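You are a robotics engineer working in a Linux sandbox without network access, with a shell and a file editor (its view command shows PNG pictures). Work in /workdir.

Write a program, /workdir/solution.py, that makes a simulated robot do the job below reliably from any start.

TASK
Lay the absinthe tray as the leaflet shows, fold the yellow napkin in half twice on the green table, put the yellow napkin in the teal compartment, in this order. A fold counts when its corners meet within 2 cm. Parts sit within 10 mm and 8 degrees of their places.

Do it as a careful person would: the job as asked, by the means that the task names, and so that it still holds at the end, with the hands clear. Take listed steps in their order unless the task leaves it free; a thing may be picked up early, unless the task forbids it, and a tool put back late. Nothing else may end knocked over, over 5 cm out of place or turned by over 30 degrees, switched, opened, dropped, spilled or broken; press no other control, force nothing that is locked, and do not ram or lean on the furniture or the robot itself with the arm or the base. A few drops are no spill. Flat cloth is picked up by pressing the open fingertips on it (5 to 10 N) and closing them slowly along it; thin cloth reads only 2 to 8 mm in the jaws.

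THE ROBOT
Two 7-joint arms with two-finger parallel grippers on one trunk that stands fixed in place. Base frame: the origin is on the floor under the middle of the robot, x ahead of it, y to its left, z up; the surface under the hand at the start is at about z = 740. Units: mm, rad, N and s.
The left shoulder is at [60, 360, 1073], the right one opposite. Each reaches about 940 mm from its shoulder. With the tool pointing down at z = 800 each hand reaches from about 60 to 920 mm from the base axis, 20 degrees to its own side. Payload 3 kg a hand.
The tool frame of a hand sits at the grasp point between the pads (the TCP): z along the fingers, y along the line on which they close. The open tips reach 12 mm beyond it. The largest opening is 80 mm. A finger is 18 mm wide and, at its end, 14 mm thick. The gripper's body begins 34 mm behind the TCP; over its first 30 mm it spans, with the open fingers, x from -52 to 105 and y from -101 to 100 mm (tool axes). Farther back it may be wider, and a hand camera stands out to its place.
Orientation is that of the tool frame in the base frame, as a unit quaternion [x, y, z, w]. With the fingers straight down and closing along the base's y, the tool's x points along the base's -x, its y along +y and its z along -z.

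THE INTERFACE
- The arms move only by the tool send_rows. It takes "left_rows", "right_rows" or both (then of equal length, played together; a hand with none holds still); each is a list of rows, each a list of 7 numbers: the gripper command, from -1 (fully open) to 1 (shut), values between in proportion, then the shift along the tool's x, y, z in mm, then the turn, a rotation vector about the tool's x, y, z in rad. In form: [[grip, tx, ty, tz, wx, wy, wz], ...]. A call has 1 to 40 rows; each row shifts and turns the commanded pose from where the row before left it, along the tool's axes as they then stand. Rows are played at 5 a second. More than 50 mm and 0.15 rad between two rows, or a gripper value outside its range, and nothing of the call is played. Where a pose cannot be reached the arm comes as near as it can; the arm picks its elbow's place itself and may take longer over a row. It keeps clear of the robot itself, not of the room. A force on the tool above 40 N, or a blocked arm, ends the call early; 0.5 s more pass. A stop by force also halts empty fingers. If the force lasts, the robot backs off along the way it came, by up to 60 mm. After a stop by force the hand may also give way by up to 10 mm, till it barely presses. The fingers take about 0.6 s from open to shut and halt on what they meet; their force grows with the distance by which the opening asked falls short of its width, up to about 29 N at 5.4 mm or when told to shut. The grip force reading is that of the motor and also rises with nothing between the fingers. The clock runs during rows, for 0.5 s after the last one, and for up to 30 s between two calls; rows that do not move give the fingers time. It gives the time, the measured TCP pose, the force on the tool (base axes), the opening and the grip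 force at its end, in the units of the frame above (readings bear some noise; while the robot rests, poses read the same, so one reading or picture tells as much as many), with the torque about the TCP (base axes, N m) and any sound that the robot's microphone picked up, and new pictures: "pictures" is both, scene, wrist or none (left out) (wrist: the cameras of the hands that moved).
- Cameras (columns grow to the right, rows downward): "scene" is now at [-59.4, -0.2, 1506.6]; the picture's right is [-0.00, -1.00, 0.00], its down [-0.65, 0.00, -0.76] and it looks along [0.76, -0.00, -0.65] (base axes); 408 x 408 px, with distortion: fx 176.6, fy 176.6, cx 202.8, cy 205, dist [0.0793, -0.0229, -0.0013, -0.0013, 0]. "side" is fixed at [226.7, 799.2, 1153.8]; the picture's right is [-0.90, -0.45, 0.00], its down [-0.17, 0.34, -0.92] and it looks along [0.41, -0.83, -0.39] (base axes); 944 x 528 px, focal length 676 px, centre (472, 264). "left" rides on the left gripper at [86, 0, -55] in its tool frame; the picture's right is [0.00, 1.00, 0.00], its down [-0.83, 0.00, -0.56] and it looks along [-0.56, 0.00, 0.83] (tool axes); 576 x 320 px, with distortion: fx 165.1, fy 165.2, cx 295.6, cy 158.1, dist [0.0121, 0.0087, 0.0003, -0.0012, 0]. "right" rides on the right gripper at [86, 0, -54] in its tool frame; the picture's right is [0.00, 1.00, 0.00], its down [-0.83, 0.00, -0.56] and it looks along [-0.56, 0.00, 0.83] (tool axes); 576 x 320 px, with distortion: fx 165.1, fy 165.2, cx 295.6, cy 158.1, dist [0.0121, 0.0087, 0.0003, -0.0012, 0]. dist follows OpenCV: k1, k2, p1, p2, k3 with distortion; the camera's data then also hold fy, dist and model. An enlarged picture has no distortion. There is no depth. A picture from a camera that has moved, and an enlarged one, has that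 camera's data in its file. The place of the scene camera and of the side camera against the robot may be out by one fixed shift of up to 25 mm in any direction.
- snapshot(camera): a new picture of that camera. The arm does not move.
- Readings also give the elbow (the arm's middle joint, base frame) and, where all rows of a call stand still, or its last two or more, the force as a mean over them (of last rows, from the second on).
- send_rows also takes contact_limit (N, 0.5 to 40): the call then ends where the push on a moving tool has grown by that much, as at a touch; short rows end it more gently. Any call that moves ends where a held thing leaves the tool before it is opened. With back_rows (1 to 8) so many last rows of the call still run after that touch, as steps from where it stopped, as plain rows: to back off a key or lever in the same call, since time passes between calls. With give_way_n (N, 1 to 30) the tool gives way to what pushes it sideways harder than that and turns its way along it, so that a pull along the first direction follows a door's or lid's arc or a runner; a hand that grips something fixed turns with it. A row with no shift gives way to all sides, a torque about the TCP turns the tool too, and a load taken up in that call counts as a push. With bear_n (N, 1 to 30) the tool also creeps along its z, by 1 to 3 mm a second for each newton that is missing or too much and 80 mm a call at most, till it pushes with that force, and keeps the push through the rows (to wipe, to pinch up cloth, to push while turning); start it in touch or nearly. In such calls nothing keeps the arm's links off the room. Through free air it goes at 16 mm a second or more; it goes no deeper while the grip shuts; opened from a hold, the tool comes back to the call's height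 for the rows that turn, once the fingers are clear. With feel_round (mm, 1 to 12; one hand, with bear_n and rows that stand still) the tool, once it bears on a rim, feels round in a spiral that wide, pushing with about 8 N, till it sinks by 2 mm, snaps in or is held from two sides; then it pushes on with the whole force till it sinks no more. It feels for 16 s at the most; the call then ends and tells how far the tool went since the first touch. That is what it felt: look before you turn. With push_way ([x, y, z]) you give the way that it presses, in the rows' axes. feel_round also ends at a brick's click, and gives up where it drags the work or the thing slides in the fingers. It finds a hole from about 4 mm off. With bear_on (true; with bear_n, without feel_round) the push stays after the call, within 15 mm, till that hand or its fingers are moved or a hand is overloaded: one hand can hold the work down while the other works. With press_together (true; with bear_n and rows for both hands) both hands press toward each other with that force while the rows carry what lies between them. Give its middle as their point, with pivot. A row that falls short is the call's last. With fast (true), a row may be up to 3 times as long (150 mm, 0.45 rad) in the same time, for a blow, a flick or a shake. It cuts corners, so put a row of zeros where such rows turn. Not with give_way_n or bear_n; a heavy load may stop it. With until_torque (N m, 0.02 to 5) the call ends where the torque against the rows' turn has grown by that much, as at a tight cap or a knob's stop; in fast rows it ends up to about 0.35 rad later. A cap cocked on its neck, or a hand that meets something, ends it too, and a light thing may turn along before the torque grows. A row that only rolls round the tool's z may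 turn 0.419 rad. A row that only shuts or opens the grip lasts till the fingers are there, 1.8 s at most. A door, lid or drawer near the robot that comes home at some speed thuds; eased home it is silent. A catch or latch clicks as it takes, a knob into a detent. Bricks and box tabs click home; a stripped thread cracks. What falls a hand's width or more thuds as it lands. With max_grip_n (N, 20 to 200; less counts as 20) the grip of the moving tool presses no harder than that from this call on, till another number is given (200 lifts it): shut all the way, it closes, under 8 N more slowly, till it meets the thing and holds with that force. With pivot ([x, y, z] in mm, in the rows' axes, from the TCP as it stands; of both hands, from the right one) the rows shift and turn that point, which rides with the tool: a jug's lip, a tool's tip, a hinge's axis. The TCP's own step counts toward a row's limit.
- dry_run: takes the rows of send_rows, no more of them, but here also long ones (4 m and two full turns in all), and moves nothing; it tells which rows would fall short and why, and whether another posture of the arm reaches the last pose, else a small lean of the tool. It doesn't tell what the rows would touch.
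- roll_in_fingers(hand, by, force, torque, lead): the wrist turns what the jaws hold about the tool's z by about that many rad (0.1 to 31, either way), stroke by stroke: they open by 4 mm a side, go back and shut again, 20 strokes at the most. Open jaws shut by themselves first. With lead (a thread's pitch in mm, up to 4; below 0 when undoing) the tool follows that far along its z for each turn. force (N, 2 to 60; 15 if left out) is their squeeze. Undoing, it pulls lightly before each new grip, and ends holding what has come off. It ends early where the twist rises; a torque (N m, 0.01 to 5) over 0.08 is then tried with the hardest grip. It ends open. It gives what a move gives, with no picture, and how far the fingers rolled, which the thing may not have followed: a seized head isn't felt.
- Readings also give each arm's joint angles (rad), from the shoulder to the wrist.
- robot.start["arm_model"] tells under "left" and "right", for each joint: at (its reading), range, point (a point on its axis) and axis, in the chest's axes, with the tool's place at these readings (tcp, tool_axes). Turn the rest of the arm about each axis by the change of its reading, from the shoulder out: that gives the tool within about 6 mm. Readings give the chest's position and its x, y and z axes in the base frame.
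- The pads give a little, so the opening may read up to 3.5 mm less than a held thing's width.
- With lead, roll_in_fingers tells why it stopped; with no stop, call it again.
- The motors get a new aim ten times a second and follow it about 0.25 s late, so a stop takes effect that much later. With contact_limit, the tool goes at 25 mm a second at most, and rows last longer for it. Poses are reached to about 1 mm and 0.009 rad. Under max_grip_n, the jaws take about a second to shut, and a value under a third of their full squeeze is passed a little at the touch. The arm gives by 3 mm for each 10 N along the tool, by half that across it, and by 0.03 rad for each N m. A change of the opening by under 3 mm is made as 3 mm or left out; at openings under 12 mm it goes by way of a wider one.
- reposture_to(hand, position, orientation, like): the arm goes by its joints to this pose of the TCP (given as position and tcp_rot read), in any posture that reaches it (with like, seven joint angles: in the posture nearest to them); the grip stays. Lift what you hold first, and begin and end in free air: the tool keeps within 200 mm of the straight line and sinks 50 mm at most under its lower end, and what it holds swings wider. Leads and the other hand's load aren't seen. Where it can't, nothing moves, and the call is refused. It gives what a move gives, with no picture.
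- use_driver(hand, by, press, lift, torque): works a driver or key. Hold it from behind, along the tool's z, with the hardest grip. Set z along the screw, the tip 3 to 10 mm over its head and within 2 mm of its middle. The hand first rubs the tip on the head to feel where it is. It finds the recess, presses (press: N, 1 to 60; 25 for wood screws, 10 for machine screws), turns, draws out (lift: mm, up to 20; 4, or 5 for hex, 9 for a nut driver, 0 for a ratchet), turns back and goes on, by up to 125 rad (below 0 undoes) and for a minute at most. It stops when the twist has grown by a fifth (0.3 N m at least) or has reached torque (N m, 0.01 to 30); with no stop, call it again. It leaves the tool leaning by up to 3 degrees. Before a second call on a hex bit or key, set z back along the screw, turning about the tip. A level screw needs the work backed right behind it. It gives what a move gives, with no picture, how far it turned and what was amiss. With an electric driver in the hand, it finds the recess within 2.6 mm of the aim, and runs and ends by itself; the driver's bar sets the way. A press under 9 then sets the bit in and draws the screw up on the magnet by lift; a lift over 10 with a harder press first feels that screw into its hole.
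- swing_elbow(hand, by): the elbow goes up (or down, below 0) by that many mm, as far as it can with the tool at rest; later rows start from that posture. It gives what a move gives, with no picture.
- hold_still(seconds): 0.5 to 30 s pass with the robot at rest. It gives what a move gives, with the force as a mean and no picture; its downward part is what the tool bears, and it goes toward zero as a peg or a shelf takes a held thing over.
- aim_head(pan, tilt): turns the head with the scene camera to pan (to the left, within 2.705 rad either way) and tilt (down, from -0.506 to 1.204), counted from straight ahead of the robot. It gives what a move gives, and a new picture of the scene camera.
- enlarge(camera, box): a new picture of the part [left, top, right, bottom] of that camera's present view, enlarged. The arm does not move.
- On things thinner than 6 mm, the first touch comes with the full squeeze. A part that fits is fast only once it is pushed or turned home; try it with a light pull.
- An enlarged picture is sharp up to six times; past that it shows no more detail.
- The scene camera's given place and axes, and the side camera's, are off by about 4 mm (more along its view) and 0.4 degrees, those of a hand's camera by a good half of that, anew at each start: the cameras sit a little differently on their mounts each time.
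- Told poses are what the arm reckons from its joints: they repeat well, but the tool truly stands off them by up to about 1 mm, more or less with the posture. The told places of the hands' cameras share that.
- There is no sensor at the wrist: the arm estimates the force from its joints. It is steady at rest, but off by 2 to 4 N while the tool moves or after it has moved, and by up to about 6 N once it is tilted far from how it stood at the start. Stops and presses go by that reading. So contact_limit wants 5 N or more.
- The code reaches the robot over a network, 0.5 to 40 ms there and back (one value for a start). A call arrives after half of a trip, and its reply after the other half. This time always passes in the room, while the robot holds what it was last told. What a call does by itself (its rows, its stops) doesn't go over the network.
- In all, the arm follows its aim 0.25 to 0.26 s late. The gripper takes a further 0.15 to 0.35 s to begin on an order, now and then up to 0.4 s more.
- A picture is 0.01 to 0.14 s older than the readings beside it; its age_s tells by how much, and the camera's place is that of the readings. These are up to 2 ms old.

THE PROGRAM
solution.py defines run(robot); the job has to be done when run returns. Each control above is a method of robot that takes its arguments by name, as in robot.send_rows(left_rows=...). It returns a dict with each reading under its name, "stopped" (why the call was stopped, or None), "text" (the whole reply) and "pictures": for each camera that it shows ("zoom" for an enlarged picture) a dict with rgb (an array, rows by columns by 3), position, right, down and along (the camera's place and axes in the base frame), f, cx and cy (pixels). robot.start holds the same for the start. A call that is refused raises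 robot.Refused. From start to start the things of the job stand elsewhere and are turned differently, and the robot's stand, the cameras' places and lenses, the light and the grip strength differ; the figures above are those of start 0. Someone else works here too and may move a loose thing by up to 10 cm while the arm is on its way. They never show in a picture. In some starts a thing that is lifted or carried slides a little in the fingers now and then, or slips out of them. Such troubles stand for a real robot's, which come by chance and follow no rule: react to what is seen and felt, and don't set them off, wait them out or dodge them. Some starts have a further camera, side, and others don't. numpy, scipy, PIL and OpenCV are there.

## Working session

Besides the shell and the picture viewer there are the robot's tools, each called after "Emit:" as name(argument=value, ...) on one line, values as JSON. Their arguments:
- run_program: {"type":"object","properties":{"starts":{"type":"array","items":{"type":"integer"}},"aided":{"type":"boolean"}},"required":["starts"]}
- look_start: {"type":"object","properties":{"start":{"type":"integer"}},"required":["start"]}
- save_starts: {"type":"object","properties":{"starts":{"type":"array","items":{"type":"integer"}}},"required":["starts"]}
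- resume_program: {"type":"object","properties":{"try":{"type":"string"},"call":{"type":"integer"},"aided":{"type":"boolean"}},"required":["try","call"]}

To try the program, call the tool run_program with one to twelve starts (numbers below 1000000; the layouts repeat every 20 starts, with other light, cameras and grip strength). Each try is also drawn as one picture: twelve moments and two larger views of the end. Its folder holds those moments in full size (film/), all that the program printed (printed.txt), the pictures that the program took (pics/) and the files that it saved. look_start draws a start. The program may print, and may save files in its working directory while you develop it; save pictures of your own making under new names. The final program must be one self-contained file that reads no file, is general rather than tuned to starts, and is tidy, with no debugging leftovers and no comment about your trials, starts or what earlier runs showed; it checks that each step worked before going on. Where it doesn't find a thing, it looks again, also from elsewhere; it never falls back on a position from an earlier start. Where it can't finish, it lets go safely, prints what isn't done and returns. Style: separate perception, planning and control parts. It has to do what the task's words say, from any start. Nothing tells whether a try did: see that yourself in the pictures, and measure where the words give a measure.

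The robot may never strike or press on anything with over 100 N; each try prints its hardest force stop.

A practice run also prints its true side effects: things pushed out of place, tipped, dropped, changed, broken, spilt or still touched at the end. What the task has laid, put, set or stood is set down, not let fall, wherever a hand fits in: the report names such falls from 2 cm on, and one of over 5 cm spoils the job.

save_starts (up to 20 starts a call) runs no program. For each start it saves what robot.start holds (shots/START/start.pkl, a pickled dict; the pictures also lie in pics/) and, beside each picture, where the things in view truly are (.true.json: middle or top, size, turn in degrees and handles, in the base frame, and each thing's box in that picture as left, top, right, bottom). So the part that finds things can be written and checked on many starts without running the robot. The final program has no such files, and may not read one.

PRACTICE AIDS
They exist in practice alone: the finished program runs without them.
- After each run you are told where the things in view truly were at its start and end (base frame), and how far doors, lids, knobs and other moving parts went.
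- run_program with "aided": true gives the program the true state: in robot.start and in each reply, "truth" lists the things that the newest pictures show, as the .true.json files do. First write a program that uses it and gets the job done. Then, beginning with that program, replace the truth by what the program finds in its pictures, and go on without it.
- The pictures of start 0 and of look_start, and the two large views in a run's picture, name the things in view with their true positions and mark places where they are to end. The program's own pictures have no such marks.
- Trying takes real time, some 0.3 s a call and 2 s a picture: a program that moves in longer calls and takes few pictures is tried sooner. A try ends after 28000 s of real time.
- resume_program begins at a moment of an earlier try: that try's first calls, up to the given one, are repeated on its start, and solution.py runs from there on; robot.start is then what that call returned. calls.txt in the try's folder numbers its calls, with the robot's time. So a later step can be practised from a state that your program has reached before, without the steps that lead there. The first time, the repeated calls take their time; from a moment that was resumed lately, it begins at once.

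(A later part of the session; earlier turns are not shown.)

View /tmp/m.png

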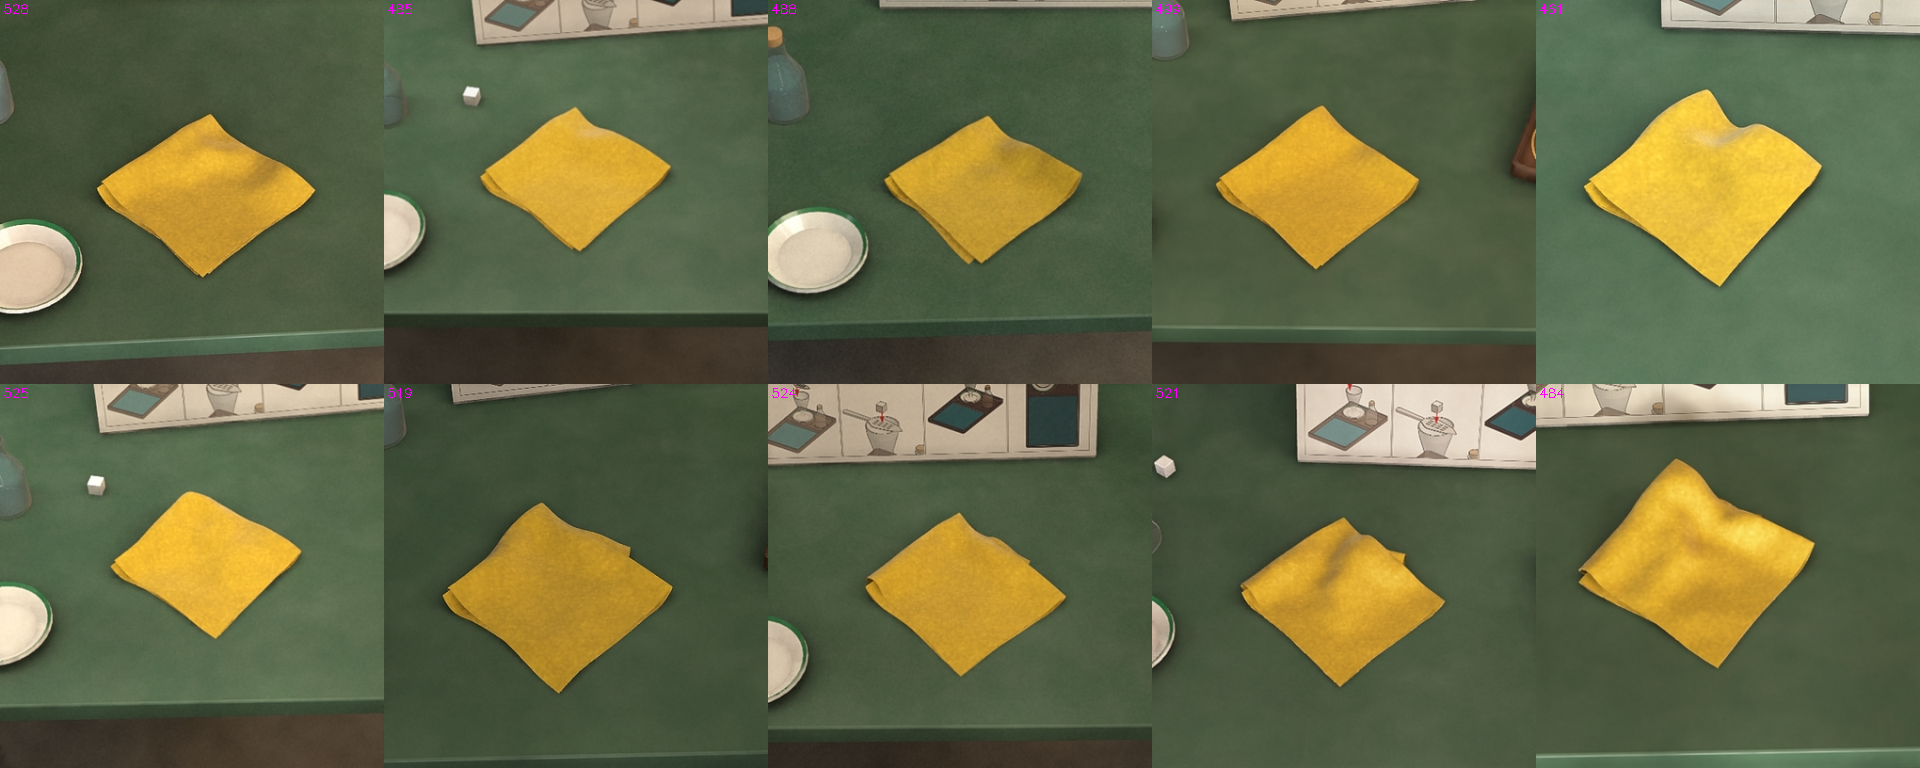

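```bash
cd /workdir; wc -l src/*; cat src/3b_cloth_planning.py
```

```text
   60 src/0_head.py
   98 src/1_geometry.py
  469 src/2_perception.py
  370 src/3_planning.py
  158 src/3b_cloth_planning.py
  110 src/4_control.py
  230 src/5_task.py
  218 src/6_cloth.py
 1713 total

FIRST_BIAS = {'left': 4, 'right': 2}
SECOND_BIAS = [-2, -2]
FOUR_LAYERS = 2.1
SWERVES = [30, 42, 54, 36, 62, 48, 30, 56]


def pair_paths(frames, holds):
    """Both hands ride as one body: the paths of poses in its frame along a list of frames."""
    paths = {}
    for hand, hold in holds.items():
        path = np.array([placed(frame, hold) for frame in frames])
        path[:, 3] += wound(hand, path[0])[3] - path[0, 3]
        paths[hand] = list(path)
    return paths


class ClothPlanner:
    """Where the hands go for each fold, and for taking the folded napkin to the tray.

    A fold is made by pinching the crease at both ends, lifting it till both halves hang, and
    laying them down again. The two creases lie at 45 degrees to the table's front edge, so
    that the loose corners end up pointing to that edge, where they can be taken together.
    """

    FIRST_WAY, SECOND_WAY = -45 * DEG, 45 * DEG
    FIRST_LAYING = [(-180, 0, 172, 0), (-180, 0, 150, 0), (-120, 0, 97, 0), (0, 0, 6, 0)]
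    TRAY_LAYING = [(-185, 0, 230), (-185, 0, 190), (-140, 0, 150), (-50, 0, 60), (0, 0, 8)]
    HANGING = np.array([(x * width, y, z) for z, width in ((60, 70), (100, 108), (150, 60), (205, 0))
                        for x in (-1, 0, 1) for y in (-20, 20)], float)

    def __init__(self, planner):
        self.planner, self.scene = planner, planner.scene

    def hand_cost(self, paths, opening):
        return sum((strain(hand, np.array(path))
                    + self.planner.crowding(hand, np.array(path), opening, ('table',))).max()
                   for hand, path in paths.items())

    def cloth_cost(self, points, skip=('table',)):
        return sum(8 * (max(0, 35 - gap.min()) / 35) ** 2 for gap in self.planner.gaps(points, skip))

    @staticmethod
    def side_pinches(corners):
        """The frame of the first crease, and the hands on its ends."""
        near_left, near_right, far_right, far_left = corners
        way = bearing(far_left - near_left + far_right - near_right)
        frame = np.array([*corners.mean(axis=0)[:2], TABLE + 13, way])
        holds = {}
        for hand, middle in zip(HANDS, ((near_left + far_left) / 2, (near_right + far_right) / 2)):
            x, y, _ = seen_from(frame, middle)
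            holds[hand] = pose_at((x - FIRST_BIAS[hand], y - 20 * SIDE[hand], 0), -SIDE[hand] * math.pi / 2)
        return frame, holds

    def room_making(self, corners):
        """How far to the left the flat napkin has to slide for both hands to fit over its sides."""
        frame, holds = self.side_pinches(corners)
        slides = np.arange(-150, 151, 30)
        costs = [self.hand_cost(pair_paths([placed(frame, (0, slide, 0, 0))], holds), 60)
                 + self.cloth_cost(corners + [0, slide, 2]) * (slide != 0)
                 + 2 * (slide != 0) + abs(slide) / 100 for slide in slides]
        if min(costs) >= IMPOSSIBLE:
            raise Unfinished('there is no room to take the napkin')
        return slides[np.argmin(costs)]

    @staticmethod
    def crease_pinches(strip):
        """The hands across a strip, whose frame lies mid on its open edges, x to the crease."""
        return {'left': wound('left', placed(strip, (3, SECOND_BIAS[0], 0, 0, 15 * DEG, 0))),
                'right': wound('right', placed(strip, (128, SECOND_BIAS[1], 0, math.pi, 15 * DEG, 0)))}

    @staticmethod
    def swerving(swerve):
        """The second laying. Its sideways start evens out the sag at the strip's open edges."""
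        return [(-210, -swerve, 185, 0), (-210, -swerve, 140, 0), (-200, -swerve, 130, 0),
                (-150, -swerve / 2, 92, 0), (-105, 0, 55, 0), (-45, 0, 8, 0), (0, 0, 8, 0)]

    def lane(self, x, z, way, laying, holds, postures, cost_of):
        """The frame in which a laying keeps best off the things on either side."""
        nearest, options = self.scene['table'][0] + x, []
        for end in lattice(nearest + np.arange(0, 121, 40), range(-200, 201, 20), (z,), (way,)):
            detour = abs(end[1] + 25) / 100 + (end[0] - nearest) / 80 + max(0, 540 - end[0]) / 40
            options.append((cost_of(end) + detour, end))
        bound, best = IMPOSSIBLE, None
        for cost, end in sorted(options, key=lambda option: option[0]):
            if cost < bound:
                paths = pair_paths(placed(end, laying), holds)
                cost += self.hand_cost(paths, 30) + sum(
                    self.planner.linkages[hand].rehearsal(angles, [pose, *paths[hand]])
                    for hand, (pose, angles) in postures.items())
                if cost < bound:
                    bound, best = cost, end
        if best is None:
            raise Unfinished('there is no room to fold the napkin')
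        return best

    def first_lane(self, holds, postures):
        def cost_of(end):
            strip = placed(end, (-130, 0, 2, 0))
            pinches = {hand: [pose] for hand, pose in self.crease_pinches(strip).items()}
            return (self.hand_cost(pinches, 60)
                    + self.cloth_cost(placed(end, lattice(range(-200, 26, 25), (-155, 155), (-8,)))))
        return self.lane(204, TABLE + 13, self.FIRST_WAY, self.FIRST_LAYING, holds, postures, cost_of)

    def second_lane(self, holds, postures):
        def cost_of(end):
            closed = placed(end, (0, -80, 0))
            pushes = [pose_at(closed - [x, 0, 0]) for x in (0, 90)]
            clamp = pose_at((self.scene['table'][0], closed[1], TABLE + 15), math.pi / 2, 0, 0.4)
            return (self.hand_cost({'right': [*pushes, clamp]}, 44)
                    + self.cloth_cost(placed(end, lattice(range(-225, 1, 25), (-115, 85), (-10,)))))
        laying = self.swerving(30)[:1] + self.swerving(65)
        return self.lane(198, TABLE + 15.5, self.SECOND_WAY, laying, holds, postures, cost_of)

    def edge_clamp(self, tip, lean):
        """Paths that bring one finger under the corners that overhang the table, and shut on them."""
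        front, wide = self.scene['table'][0], 80
        overhang, deep = front - tip[0], min(28, wide * math.sin(lean) - 9)
        out = max(8, overhang + 2 - deep * math.tan(lean))

        def lower_tip(before, z, opening):
            pose = pinch_pose((front - before, tip[1], TABLE + z), 12, math.pi / 2, 0, lean)
            return np.append(shifted(pose, -tool_axes(pose)[:, 1] * max(opening, 4) / 2), opening)

        under = lower_tip(max(out, overhang + 10), -deep, wide)
        above = shifted(under, (30, 0, 160))
        above[5] /= 2
        closing = [lower_tip(out, -deep, wide), lower_tip(max(6, out - 8), -0.35 * deep, wide),
                   lower_tip(8, 1, wide - 10), lower_tip(6, 6, 16), lower_tip(6, 6, 0)]
        return [above, shifted(under, UP * 50), under], closing

    @staticmethod
    def peeling(clamp):
        """From the clamp up and over the table, till the napkin hangs."""
        return [shifted([*clamp[:5], clamp[5] * lean], by) for by, lean in (
            ((3, 0, 30), 1), ((40, 0, 110), 0.55), ((110, 0, 200), 0.15), ((150, 0, 250), 0))]

    def tray_laying(self):
        """The right hand's path along the best diagonal of the compartment."""
        tray, linkage, options = self.scene['tray'], self.planner.linkages['right'], []
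        for way in tray[3] + spins(4) + math.pi / 4:
            end = np.array([*placed(tray, COMPARTMENT) + 52 * heading(way) + UP * 14, way])
            path = np.array([within_reach('right', placed(end, (*point, -math.pi / 2, 0, 0)))
                             for point in self.TRAY_LAYING])
            path[:, 3] = np.unwrap(path[:, 3])
            dense = divided(path, step_counts(path, 30, 1))
            cloth = self.planner.hand_points('right', path[:2] * [1, 1, 1, 1, 0, 0], self.HANGING)
            lying = placed(end, lattice((-52,), (-106, 106), (20, 60)))
            cost = (self.hand_cost({'right': [path[0], *dense, shifted(path[-1], UP * 60)]}, 50)
                    + 3 * self.cloth_cost(np.vstack([*cloth[:, 1:], lying]), ('table', 'tray'))
                    + linkage.rehearsal(linkage.natural(path[0]), path)
                    + 5 * np.abs(path[:, 4:]).max())
            options.append((cost, list(path)))
        cost, path = min(options, key=lambda option: option[0])
        if cost >= IMPOSSIBLE:
            raise Trouble('no way to lay the napkin in the compartment')
        return path
```

```bash
cd /workdir; cat src/6_cloth.py
```

```text
class NapkinFolder:
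    """Folds the napkin twice and takes it to the tray."""

    def __init__(self, worker):
        self.worker, self.arms, self.eyes = worker, worker.arms, worker.eyes
        self.scene, self.planner = worker.scene, ClothPlanner(worker.planner)

    def look_at_napkin(self, hand, yaw, height):
        self.worker.look_from_above(hand, self.eyes.napkin.mean(axis=0), yaw, height)

    def holds(self, way):
        """The frame midway between the hands, and their poses in it."""
        poses = {hand: self.arms.pose(hand) for hand in HANDS}
        frame = np.array([*(poses['left'] + poses['right'])[:3] / 2, way])
        return frame, {hand: seen_from(frame, pose) for hand, pose in poses.items()}

    def postures(self):
        return {hand: (self.arms.pose(hand), self.arms.angles(hand)) for hand in HANDS}

    def carry(self, frames, holds, **options):
        self.arms.move(pair_paths(frames, holds), slack=12, **options)

    def let_go(self):
        self.arms.jaws(HANDS, 30, jaw_step=15, rest=0)
        self.arms.nudge({hand: UP * 60 for hand in HANDS})
        self.arms.nudge({hand: UP * 120 for hand in HANDS})

    def check_pinches(self, least):
        """Lets the cloth down again unless each hand has enough of it."""
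        if any(self.arms.opening(hand) < thickness for hand, thickness in least.items()):
            self.arms.nudge({hand: UP * (TABLE + 18 - self.arms.pose(hand)[2]) for hand in HANDS},
                            step=10)
            self.let_go()
            return False
        return True

    def slide_flat(self, corners, slide):
        """Draws the flat napkin sideways under the open fingertips."""
        arms, hand = self.arms, 'left' if slide > 0 else 'right'
        frame, holds = self.planner.side_pinches(corners)
        pose = wound(hand, placed(frame, holds[hand]))
        self.worker.park(OTHER[hand])
        self.worker.travel(hand, shifted(pose, UP * 50), 80)
        arms.move({hand: [shifted(pose, UP * 6)]}, step=25, rest=2)
        arms.press(hand, 5, TABLE + 13.5)
        arms.nudge({hand: slide * heading(frame[3] + math.pi / 2)}, step=8, bear_n=5)
        arms.nudge({hand: UP * 80}, step=20)
        self.eyes.napkin = corners + [0, slide, 0]

    def fold_first(self):
        arms = self.arms
        self.look_at_napkin('left', 0, 380)
        corners = self.eyes.flat_napkin('left')
        slide = self.planner.room_making(corners)
        if slide:
            self.slide_flat(corners, slide)
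            return False
        frame, holds = self.planner.side_pinches(corners)
        for hand, path in pair_paths([shifted(frame, UP * 190)], holds).items():
            self.worker.travel(hand, path[0], 60)
        frame, holds = self.planner.side_pinches(self.eyes.napkin_sides())
        laying = placed(self.planner.first_lane(holds, self.postures()), self.planner.FIRST_LAYING)
        self.carry([shifted(frame, UP * 50), shifted(frame, UP * 4)], holds, step=30)
        arms.wait(HANDS, 6, bear_n=7)
        arms.jaws(HANDS, 0, jaw_step=4, rest=0, bear_n=7)
        arms.wait(HANDS, 3)
        frame, holds = self.holds(frame[3])
        arms.nudge({hand: UP * 30 for hand in HANDS}, step=15)
        if not self.check_pinches({'left': 0.5, 'right': 0.5}):
            return False
        hanging = shifted(frame, UP * 172)
        self.carry([hanging], holds, step=15)
        self.carry([(hanging + laying[0]) / 2, laying[0]], holds, step=20, turn=0.08, rest=3)
        self.carry(laying[1:], holds, step=48)
        self.let_go()
        self.eyes.napkin = placed(laying[-1], lattice((-130, 20), (-150, 150), (-18,)))
        return True

    def pinch_up(self, hand, pose, opening, forces):
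        """Pinches the strip, pressing harder each time, till the jaws hold both of its layers."""
        arms = self.arms
        for force in forces:
            arms.play({hand: [np.append(shifted(pose, UP * 19), opening)]}, step=11, rest=2)
            arms.press(hand, force, TABLE + 15.4)
            arms.jaws([hand], 0, jaw_step=4, rest=3)
            if arms.opening(hand) > FOUR_LAYERS:
                break

    def pinch_crease(self, strip):
        """Pinches up a ridge at the open edges, then takes that ridge at the first crease too."""
        arms, pinches = self.arms, self.planner.crease_pinches(strip)
        across = heading(strip[3])
        self.worker.travel('left', shifted(pinches['left'], UP * 150 - 60 * across), 60)
        self.worker.travel('right', shifted(pinches['right'], UP * 150 + 40 * across), 46)
        for heights in ((60, 82), (24, 41)):
            arms.move({hand: [shifted(pinches[hand], UP * z)] for hand, z in zip(HANDS, heights)},
                      step=30)
        self.pinch_up('left', pinches['left'], 60, (7, 9, 11))
        arms.nudge({'left': UP * 28.5}, step=10, rest=2)
        self.pinch_up('right', pinches['right'], 46, (3, 5, 7))
        arms.nudge({'right': UP * 1.5})
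        height = arms.pose('right')[2] + 25 - strip[2]
        arms.play({hand: [shifted(pose, UP * height)] for hand, pose in pinches.items()}, step=10)

    def fold_second(self):
        arms = self.arms
        self.look_at_napkin('left', self.planner.FIRST_WAY, 260)
        strip = self.eyes.strip('left', self.planner.FIRST_WAY)
        self.pinch_crease(strip)
        if not self.check_pinches({'left': 1.0, 'right': 1.0}):
            return False
        way, across = strip[3] + math.pi / 2, heading(strip[3])
        frame, holds = self.holds(way)
        hanging = placed(frame, (-20, 0, TABLE + 190.5 - frame[2], 0))
        self.carry([hanging], holds, step=15, rest=2)
        arms.nudge({'left': -12 * across, 'right': 12 * across}, step=1, contact_limit=5)
        frame, holds = self.holds(way)
        end = self.planner.second_lane(holds, self.postures())
        for attempt, swerve in enumerate(SWERVES):
            laying = placed(end, self.planner.swerving(swerve))
            if attempt:
                lifting = placed(end, [(-105, -15, 100, 0), (-155, -swerve, 185, 0)])
                self.carry([*lifting, laying[0]], holds, step=25, rest=3)
                for hand in HANDS:
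                    arms.unwind(hand, stride=0.15)
            else:
                self.carry(laying[:1], holds, step=20, turn=0.07, rest=3)
            self.carry(laying[1:], holds, step=15)
            loose = self.eyes.loose_tips(placed(end, (-130, 65, -14)))
            if np.linalg.norm(loose - loose[:, None], axis=-1).max() < 13 + attempt / 2:
                break
        self.let_go()
        self.eyes.napkin = placed(end, lattice((-135, 15), (-85, 65), (-12,)))
        return True

    def push_to_edge(self):
        """Slides the folded napkin, by its closed corner, till the loose corners overhang."""
        arms, aim = self.arms, self.scene['table'][0] - 36
        self.look_at_napkin('right', 0, 300)
        loose, closed = self.eyes.folded_napkin('right')
        if loose[0] < aim + 6:
            return loose
        back = unit(closed - loose)
        pose = pose_at((*closed[:2], TABLE + 13.5), bearing(back))
        self.worker.travel('right', shifted(pose, 8 * back + UP * 50), 44)
        arms.move({'right': [shifted(pose, 8 * back + UP * 8)]}, step=25)
        arms.move({'right': [shifted(pose, 8 * back)]}, step=4)
        offset = loose - self.eyes.loose_tips(loose)[0]
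        pose = shifted(pose, -13 * back)
        for most in (300, 25, 10):
            missing = min(most, (loose[0] - aim) / back[0])
            if missing < 3:
                break
            pose, loose = shifted(pose, -missing * back), loose - missing * back
            arms.move({'right': [pose]}, step=8)
            seen = self.eyes.loose_tips(loose)[0] + offset
            if distance(seen, loose) < 40:
                loose = seen
        arms.move({'right': [shifted(pose, 15 * back), shifted(pose, 15 * back + UP * 100)]}, step=20)
        self.eyes.napkin = np.array([loose, pose[:3]])
        return loose

    def clamp(self, loose):
        """Takes all four loose corners at the table's edge; False if they are missed."""
        arms = self.arms
        lookout = pose_at((self.scene['table'][0] + 25, loose[1], TABLE + 150), math.pi / 2)
        self.worker.travel('right', lookout, 80)
        tip = self.eyes.overhang('right', loose * [1, 1, 0] + UP * (TABLE + 1))
        if tip[0] > self.scene['table'][0] - 25:
            return False
        for lean in np.array([32, 27, 22, 19]) * DEG:
            approach, closing = self.planner.edge_clamp(tip, lean)
            if arms.can_follow('right', approach + closing):
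                break
        else:
            raise Trouble('the napkin cannot be reached at the edge of the table')
        arms.move({'right': approach}, step=25)
        arms.play({'right': closing}, step=4, jaw_step=6)
        arms.jaws(['right'], 0, rest=4)
        if arms.opening('right') > 2.5:
            return True
        arms.play({'right': closing[::-1] + approach[::-1]}, step=10, jaw_step=10)
        return False

    def stow(self):
        arms, path = self.arms, self.planner.tray_laying()
        if not self.clamp(self.push_to_edge()):
            return False
        arms.move({'right': self.planner.peeling(arms.pose('right'))}, step=15, rest=2, slack=15)
        self.worker.travel('right', path[0], load=self.planner.HANGING, step=25)
        arms.wait(['right'], 3)
        if not arms.holds('right'):
            raise Trouble('the napkin has slipped from the fingers')
        arms.move({'right': path[1:]}, step=15, slack=10)
        arms.play({'right': [np.append(path[-1], 76)]}, rest=4)
        arms.play({'right': [shifted(path[-1], UP * 60)]}, step=10)
        self.worker.look_from_above('right', placed(self.scene['tray'], COMPARTMENT), 0, 320)
        if not self.eyes.napkin_in_tray('right'):
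            raise Unfinished('the napkin is not seen lying within the compartment')
        return True


def run(robot):
    worker = Worker(robot)
    layer, folder = TrayLayer(worker), NapkinFolder(worker)
    steps = [('laying the tray', layer.lay_next, 40),
             ('the first fold', folder.fold_first, 6),
             ('the second fold', folder.fold_second, 4),
             ('putting the napkin in the teal compartment', folder.stow, 4)]
    try:
        worker.survey()
        while steps:
            worker.persist(*steps[0][1:])
            steps.pop(0)
    except (Unfinished, robot.Refused) as reason:
        print(f"Not done: {', '.join(step[0] for step in steps)} ({reason})")
    worker.let_go_safely()
```

```bash
cd /workdir; cat src/0_head.py src/1_geometry.py src/4_control.py src/5_task.py
```

```text
"""Lay the absinthe tray, fold the napkin twice and put it in the teal compartment.

Units are mm and rad. A pose is [x, y, z, yaw, pitch, roll] of a tool in the base frame, with
all angles zero for fingers down and the camera toward the robot. A frame is [x, y, z, yaw] of
an upright thing, taken at the middle of its foot.
"""
import itertools
import math
from collections import namedtuple

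import cv2
import numpy as np
from scipy import ndimage, optimize
from scipy.spatial.transform import Rotation

# ======================================================================== the things

HANDS = ('left', 'right')
SIDE = {'left': 1, 'right': -1}
OTHER = {'left': 'right', 'right': 'left'}
UP = np.array([0.0, 0.0, 1.0])
DEG = math.pi / 180

TABLE = 740.0
NAPKIN_SIDE = 300.0
PARTS = ('carafe', 'saucer', 'glass', 'spoon', 'cube')  # in the leaflet's order
HEIGHT = {'carafe': 108, 'saucer': 18, 'glass': 127, 'spoon': 4, 'cube': 16, 'rest': 18}
SYMMETRY = {'carafe': 24, 'saucer': 24, 'glass': 24, 'spoon': 1, 'cube': 4}

# In the tray's frame y points to the end with the rings; in the spoon's, x points to its tip.
SMALL_RING = (61.4, 103.8, 6.0)
LARGE_RING = (-39.5, 103.8, 6.0)
COMPARTMENT = (0.0, -66.0, 6.0)
BLADE_MIDDLE = 25.3
PLACES = {'carafe': SMALL_RING, 'saucer': LARGE_RING, 'glass': (*LARGE_RING[:2], 11),
          'spoon': (LARGE_RING[0] - BLADE_MIDDLE, LARGE_RING[1], 138), 'cube': (*LARGE_RING[:2], 140)}
SUPPORT = {'carafe': 'tray', 'saucer': 'tray', 'glass': 'saucer', 'spoon': 'glass', 'cube': 'spoon'}

# Upright prisms that enclose each thing: x, y, half length, half width, rounding, top.
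SOLIDS = {
    'table': [(350, 0, 350, 2000, 0, 0)],
    'carafe': [(0, 0, 0, 0, 27, 80), (0, 0, 0, 0, 17, 108)],
    'saucer': [(0, 0, 0, 0, 55, 18)],
    'glass': [(0, 0, 0, 0, 37, 127)],
    'spoon': [(-42, 0, 33, 5, 1, 4), (33, 0, 27, 4, 16, 4)],
    'cube': [(0, 0, 8, 8, 0, 16)],
    'rest': [(0, 0, 120, 25, 0, 18)],
    'tray': [(0, 0, 107, 172, 0, 6), (104.5, 0, 3, 172, 0, 22), (-104.5, 0, 3, 172, 0, 22),
             (0, 169.5, 107, 3, 0, 22), (0, -169.5, 107, 3, 0, 22), (0, 38, 107, 4, 0, 22)],
    'leaflet': [(100 + s / 2, 0, 100 - s / 2, 212, 0, 1.75 * (s + 25)) for s in range(0, 150, 25)],
}


class Trouble(Exception):
    """A step went wrong in a way that another look and another try may mend."""


class Unfinished(Exception):
    """A step could not be done."""


# ======================================================================== geometry

def unit(vector):
    return np.asarray(vector, float) / np.linalg.norm(vector)


def heading(angle):
    return np.array([math.cos(angle), math.sin(angle), 0.0])


def bearing(vector):
    return math.atan2(vector[1], vector[0])


def wrap(angle, period=2 * math.pi):
    return (angle + period / 2) % period - period / 2


def distance(a, b):
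    """Distance as seen from above."""
    return math.hypot(a[0] - b[0], a[1] - b[1])


def pose_at(point, yaw=0.0, pitch=0.0, roll=0.0):
    return np.array([*point[:3], yaw, pitch, roll], float)


def shifted(pose, by):
    moved = np.array(pose, float)
    moved[..., :3] += by
    return moved


def placed(frame, local):
    """Points, frames or poses given in a thing's frame, in the base frame."""
    local = np.asarray(local, float)
    cos, sin = math.cos(frame[3]), math.sin(frame[3])
    world = local.copy()
    world[..., 0] = cos * local[..., 0] - sin * local[..., 1]
    world[..., 1] = sin * local[..., 0] + cos * local[..., 1]
    world[..., :4] += np.asarray(frame)[:min(4, local.shape[-1])]
    return world


def seen_from(frame, world):
    """The inverse of placed."""
    local = np.array(world, float)
    local[..., :3] -= frame[:3]
    return placed((0, 0, 0, -frame[3]), local)


def tool_axes(poses):
    """Rotation matrices of poses. Pitch leans the hand to its camera, roll to its +y side."""
    angles = np.asarray(poses)[..., 3:6]
    turns = Rotation.from_euler('ZYX', angles.reshape(-1, 3) * [1, -1, 1] + [0, math.pi, 0])
    return turns.as_matrix().reshape(angles.shape[:-1] + (3, 3))


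def shoulder(hand):
    return np.array([60.0, 360.0 * SIDE[hand], 1073.0])


def wrist_twist(hand, poses):
    """How far the last joint stands from the middle of its range."""
    arm = poses[..., :3] - shoulder(hand)
    return poses[..., 3] - np.arctan2(arm[..., 1], arm[..., 0]) + SIDE[hand] * math.pi / 4


def wound(hand, poses):
    """The same poses, with whole turns added so that the yaw lies in the wrist's range."""
    poses = np.array(poses, float)
    twist = wrist_twist(hand, poses)
    poses[..., 3] += wrap(twist) - twist
    return poses


def divided(poses, counts):
    """The points of a broken line after its first, with each leg cut into so many steps."""
    return np.concatenate([np.linspace(a, b, n + 1)[1:]
                           for a, b, n in zip(poses, poses[1:], counts)])


def step_counts(poses, step, turn):
    legs = np.diff(poses, axis=0)
    need = np.maximum(np.linalg.norm(legs[:, :3], axis=1) / step,
                      np.abs(legs[:, 3:6]).sum(axis=1) / turn)
    return np.maximum(1, np.ceil(need)).astype(int)


def ring(radius, z, count):
    angles = np.linspace(0, 2 * math.pi, count, endpoint=False)
    return np.stack([radius * np.cos(angles), radius * np.sin(angles), np.full(count, z)], axis=1)


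def lattice(*ranges):
    return np.array(list(itertools.product(*ranges)), float)


# ======================================================================== control

class Arms:
    """Turns paths into rows. A path is a list of poses, each with or without a jaw opening."""

    def __init__(self, robot):
        self.robot = robot
        self.reading = robot.start
        self.asked = {hand: self.opening(hand) for hand in HANDS}
        self.linkages = {hand: Linkage(hand, robot.start) for hand in HANDS}

    def pose(self, hand):
        turn = Rotation.from_quat(self.reading[hand + '_tcp_rot']) * Rotation.from_euler('y', math.pi)
        angles = turn.as_euler('ZYX') * [1, -1, -1]
        return wound(hand, [*self.reading[hand + '_position'], *angles])

    def opening(self, hand):
        return self.reading[hand + '_opening']

    def holds(self, hand):
        return self.asked[hand] < 1 and self.opening(hand) > 0.5

    def angles(self, hand):
        return np.array(self.reading[hand + '_joint angles'])

    def play(self, paths, step=45, turn=0.14, jaw_step=80, rest=0, **options):
        """Plays the paths of one or both hands in step; returns why they were stopped, or None."""
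        lines = {}
        for hand, path in paths.items():
            line = [np.append(self.pose(hand), self.asked[hand])]
            for pose in path:
                line.append(np.append(pose, line[-1][6])[:7])
            lines[hand] = np.array(line)
        counts = np.max([np.maximum(step_counts(line, step, turn),
                                    np.ceil(np.abs(np.diff(line[:, 6])) / jaw_step).astype(int))
                         for line in lines.values()], axis=0)
        rows = {hand: self.rows(np.vstack([line[0], divided(line, counts), *[line[-1]] * rest]))
                for hand, line in lines.items()}
        for first in range(0, counts.sum() + rest, 40):
            chunk = {hand + '_rows': rows[hand][first:first + 40] for hand in rows}
            self.reading = self.robot.send_rows(**chunk, **options)
            for hand in rows:
                self.asked[hand] = 40 * (1 - chunk[hand + '_rows'][-1][0])
            if self.reading['stopped']:
                return self.reading['stopped']
        return None

    @staticmethod
    def rows(line):
        axes = tool_axes(line)
        shifts = np.einsum('kji,kj->ki', axes[:-1], np.diff(line[:, :3], axis=0))
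        turns = Rotation.from_matrix(np.einsum('kji,kjl->kil', axes[:-1], axes[1:])).as_rotvec()
        return np.column_stack([np.clip(1 - line[1:, 6] / 40, -1, 1), shifts, turns]).tolist()

    def move(self, paths, slack=5, **options):
        """As play, for moves that have to arrive."""
        stopped = self.play(paths, **options)
        if stopped:
            self.wait(paths, 5)  # fingers that have lost their hold shut meanwhile
            raise Trouble(stopped)
        for hand, path in paths.items():
            if np.linalg.norm(self.pose(hand)[:3] - path[-1][:3]) > slack:
                raise Trouble(f'the {hand} hand fell short')

    def nudge(self, shifts, **options):
        return self.play({hand: [shifted(self.pose(hand), by)] for hand, by in shifts.items()},
                         **options)

    def jaws(self, hands, opening, jaw_step=80, rest=2, **options):
        """Opens or shuts the fingers in place; a first touch may end a call, so it is repeated."""
        for _ in range(3):
            if not self.play({hand: [np.append(self.pose(hand), opening)] for hand in hands},
                             jaw_step=jaw_step, rest=rest, **options):
                break

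    def wait(self, hands, rows, **options):
        self.nudge({hand: np.zeros(3) for hand in hands}, rest=rows - 1, **options)

    def press(self, hand, force, touch):
        """Presses down with a force, which the arm's give of about 2 N per mm tells best."""
        start = self.pose(hand)[2]
        depth = start - touch + 0.8
        self.nudge({hand: -UP * depth}, step=3, rest=2)
        given = depth - (start - self.pose(hand)[2])
        self.nudge({hand: -UP * (force / 2 - given)}, rest=2)

    def reposture(self, hand, pose, like):
        try:
            self.reading = self.robot.reposture_to(
                hand=hand, position=pose[:3].tolist(), like=like.tolist(),
                orientation=Rotation.from_matrix(tool_axes(pose)).as_quat().tolist())
        except self.robot.Refused:
            return False
        return True

    def unwind(self, hand, stride=0.3):
        """Long moves wind an arm toward the ends of its joints; this takes the twist out."""
        pose, reached, linkage = self.pose(hand), self.angles(hand), self.linkages[hand]
        for posture in linkage.unwinding(reached, *linkage.forward(reached)[:2]):
            if np.abs(posture - reached).max() > stride:
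                reached = posture
                if not self.reposture(hand, pose, posture):
                    break

    def can_follow(self, hand, path):
        line = np.array([np.append(self.pose(hand), 80), *path])
        reply = self.robot.dry_run(**{hand + '_rows': self.rows(line)})
        return 'fall short' not in reply['text']



# ======================================================================== the job

def parking(hand):
    return pose_at((380, 540 * SIDE[hand], 1050))


class Worker:
    """What all steps share: the arms, the eyes and what is known of the scene."""

    def __init__(self, robot):
        self.arms = Arms(robot)
        self.eyes = Eyes(robot, self.arms)
        self.scene, self.laid = self.eyes.scene, []
        self.planner = Planner(self.scene, self.arms.linkages)

    def travel(self, hand, pose, opening=None, load=(), skip=(), **options):
        """Takes a hand to a pose by a clear route; the jaws change only once it is there."""
        self.arms.unwind(hand)
        start = self.arms.pose(hand)
        path = list(self.planner.route(hand, start, wound(hand, pose), self.arms.angles(hand),
                                       self.arms.opening(hand), load, skip))
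        if opening is not None:
            path.append(np.append(path[-1], opening))
        self.arms.move({hand: path}, slack=12, turn=0.145, rest=1, **options)
        self.arms.unwind(hand)

    def rise(self, hand, height):
        """Lifts a hand straight out from among the things."""
        pose = self.arms.pose(hand)
        if pose[2] < height - 10:
            top = within_reach(hand, shifted(pose, UP * (height - pose[2])))
            self.arms.play({hand: [shifted(pose, UP * min(30, height - pose[2])), top]}, step=25)

    def park(self, hand):
        """Takes an empty hand aside, by its joints if the arm cannot follow the route."""
        pose = parking(hand)
        if np.linalg.norm(self.arms.pose(hand)[:3] - pose[:3]) > 20:
            try:
                self.travel(hand, pose)
            except Trouble:
                self.rise(hand, 1100)
                self.arms.reposture(hand, pose, self.arms.linkages[hand].natural(pose))

    def look_from_above(self, hand, point, yaw, height):
        self.park(OTHER[hand])
        self.travel(hand, self.planner.viewpoint(hand, point, yaw, height), 80)

    def survey(self, offsets=(0, -30, 30)):
        """Looks over the table from above all things on it, and from elsewhere if one is missed."""
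        arms = self.arms
        arms.play({hand: [np.append(shifted(arms.pose(hand), UP * (1060 - arms.pose(hand)[2])), 80)]
                   for hand in HANDS})
        for offset in offsets:
            for x in (400, 560, 720):
                arms.play({hand: [pose_at((x + offset, y + offset, 1060), 0, -19 * DEG)]
                           for hand, y in zip(HANDS, (270, -290))}, rest=1)
                self.eyes.glance(near=x == 400)
            missed = self.eyes.take_stock(self.laid)
            if not missed:
                return
        raise Unfinished('not found: ' + ', '.join(missed))

    def persist(self, step, tries):
        """Repeats a step until it reports that it is done, looking anew after each trouble."""
        for attempt in range(tries):
            try:
                if step():
                    return
            except Trouble as trouble:
                print(f'Looking again: {trouble}')
                self.let_go_safely()
                for hand in HANDS:
                    self.park(hand)
                self.survey(np.roll((-30, 30, 0), attempt))
        raise Unfinished(f'given up after {tries} tries')

    def let_go_safely(self):
        """Lowers what the fingers still hold until it rests, opens them and lifts the hands."""
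        arms = self.arms
        holding = [hand for hand in HANDS if arms.holds(hand)]
        if holding:
            arms.play({hand: [shifted(arms.pose(hand), UP * (TABLE + 22 - arms.pose(hand)[2]))]
                       for hand in holding}, step=5, contact_limit=5)
        for hand in holding:
            arms.jaws([hand], min(80, arms.opening(hand) + 24), jaw_step=6)
        for hand in HANDS:
            self.rise(hand, 940)


class TrayLayer:
    """Puts the parts on the tray."""

    def __init__(self, worker):
        self.worker, self.arms, self.eyes = worker, worker.arms, worker.eyes
        self.scene, self.planner, self.laid = worker.scene, worker.planner, worker.laid
        self.measured_tray, self.missed = None, set()

    def measure_tray(self):
        """Takes a close look at the rings, unless the tray is still where that last showed it."""
        if self.laid[1:] or np.array_equal(self.scene['tray'], self.measured_tray):
            return
        rings = placed(self.scene['tray'], (-15, *LARGE_RING[1:]))
        self.worker.look_from_above('right', rings, 0, 230)
        view = self.eyes.look('right', rings, 300)
        if not self.eyes.confirm('tray', [view], self.scene['tray'], 10, 0.05, lenient=True):
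            raise Trouble('the tray is not where it was')
        self.measured_tray = self.scene['tray']

    def lay_next(self):
        """One transfer of the next part toward its place; True once all parts are laid."""
        name = PARTS[len(self.laid)]
        self.measure_tray()
        move = self.planner.next_transfer(name, self.eyes.napkin)
        self.worker.park(OTHER[move.hand])
        if not self.approach(move):
            return False
        if self.planner.misfit(name) > 1:
            self.pick(move)
            self.put(move)
            if move.spot is not None:
                return False
        if self.inspect(move):
            self.laid.append(name)
        return len(self.laid) == len(PARTS)

    def grasp_pose(self, move):
        return wound(move.hand, placed(self.scene[move.name], move.grasp))

    def approach(self, move):
        """Comes down over the part, looking on the way; False if it has to be planned anew."""
        name, hand, grip = move.name, move.hand, GRIPS[move.name]
        over_top = HEIGHT[name] + 14 - move.grasp[2]
        planned = self.scene[name]
        for height in (110, 25, 25, 25):
            before = self.scene[name]
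            hover = shifted(self.grasp_pose(move), UP * (over_top + height))
            if height > 50:
                self.worker.travel(hand, within_reach(hand, hover), grip.opening)
            else:
                self.arms.move({hand: [hover]}, step=30, rest=1)
            view = self.eyes.look_at(hand, name, 200 if height > 50 else 150)
            reach = 12 if before[2] > TABLE + 100 else 35
            if not self.eyes.confirm(name, [view], before, reach, lenient=name in self.missed):
                self.missed.add(name)
                raise Trouble(f'the {name} is not where it was')
            now = self.scene[name]
            if distance(planned, now) > 12 or abs(wrap(now[3] - planned[3])) > 10 * DEG:
                break
            if height < 50 and distance(before, now) < 3.5:
                return True
        return False

    def pick(self, move):
        name, hand, arms = move.name, move.hand, self.arms
        grasp = self.grasp_pose(move)
        arms.move({hand: [shifted(grasp, UP * (HEIGHT[name] + 22 - move.grasp[2]))]}, step=10)
        arms.play({hand: [grasp]}, step=5, contact_limit=6)
        if arms.pose(hand)[2] > grasp[2] + 4:
            arms.play({hand: [grasp]}, step=3, contact_limit=6)
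        if arms.pose(hand)[2] > grasp[2] + 4:
            raise Trouble(f'the fingers met something over the {name}')
        arms.jaws([hand], 0, jaw_step=6)
        self.check_hold(move)

    def check_hold(self, move):
        grip = GRIPS[move.name]
        if not grip.narrowest <= self.arms.opening(move.hand) <= grip.widest:
            raise Trouble(f'the {move.name} is not in the fingers')

    def put(self, move):
        """Carries the part to where it is to go, or back if that cannot be done."""
        name, hand, taken = move.name, move.hand, self.arms.pose(move.hand)
        try:
            self.arms.move({hand: [shifted(taken, UP * (70 if name == 'saucer' else 30))]}, step=10)
            self.bring_over(move, self.planner.release_pose(move, move.release))
            if move.spot is None and self.eyes.has_moved(hand, SUPPORT[name]):
                if SUPPORT[name] in self.laid:
                    self.laid.pop()
                raise Trouble(f'the {SUPPORT[name]} has moved')
            held = self.planner.slid(move, self.arms.opening(hand))
            release = self.planner.release_pose(move, held)
            self.arms.move({hand: [shifted(release, UP * 22)]}, step=10)
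            self.check_hold(move)
        except Trouble:
            if self.arms.holds(hand):
                back = wound(hand, placed(spun(self.scene[name], move.grasp[3] - move.release[3]),
                                          move.release))
                self.bring_over(move, back)
                self.set_down(move, back)
            raise
        self.set_down(move, release)
        self.scene[name] = spun(self.planner.goal(name) if move.spot is None else move.spot,
                                move.spin)

    def bring_over(self, move, pose):
        self.check_hold(move)
        self.worker.travel(move.hand, shifted(pose, UP * 35), skip=(move.name,), step=30,
                           load=load_points(move.name, move.release))
        self.check_hold(move)

    def set_down(self, move, pose):
        """Lowers the part until it rests, lets it go and leaves it."""
        name, hand, arms = move.name, move.hand, self.arms
        arms.play({hand: [pose]}, step=3, contact_limit=5)
        if arms.pose(hand)[2] > pose[2] + 2:
            arms.play({hand: [pose]}, step=2, contact_limit=5)
        arms.jaws([hand], GRIPS[name].release, jaw_step=4)
        away = shifted(pose, -tool_axes(pose)[:, 2] * 22 if name == 'saucer' else UP * 22)
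        arms.play({hand: [away]}, step=5)
        hover = shifted(away, UP * (HEIGHT[name] + 60 - move.release[2]))
        arms.play({hand: [np.append(within_reach(hand, hover), max(60, GRIPS[name].release))]},
                  step=25, rest=1)

    def inspect(self, move):
        """Whether the part is in its place, looking from further sides where that is in doubt."""
        name, hand, eyes = move.name, move.hand, self.eyes
        expected, yaw, views = self.scene[name], self.arms.pose(hand)[3], []
        for turn in (0, 60, -60):
            if views:
                top = expected[:3] + UP * HEIGHT[name]
                self.worker.look_from_above(hand, top, yaw + turn * DEG, 190)
            views.append(eyes.look_at(hand, name, 130 if name == 'cube' else 200))
            found = eyes.confirm(name, views, expected, 4 if name == 'cube' and not turn else 14)
            if found and self.planner.misfit(name) < 1:
                return True
        if not found:
            raise Trouble(f'the {name} is not where it was put')
        return False
```

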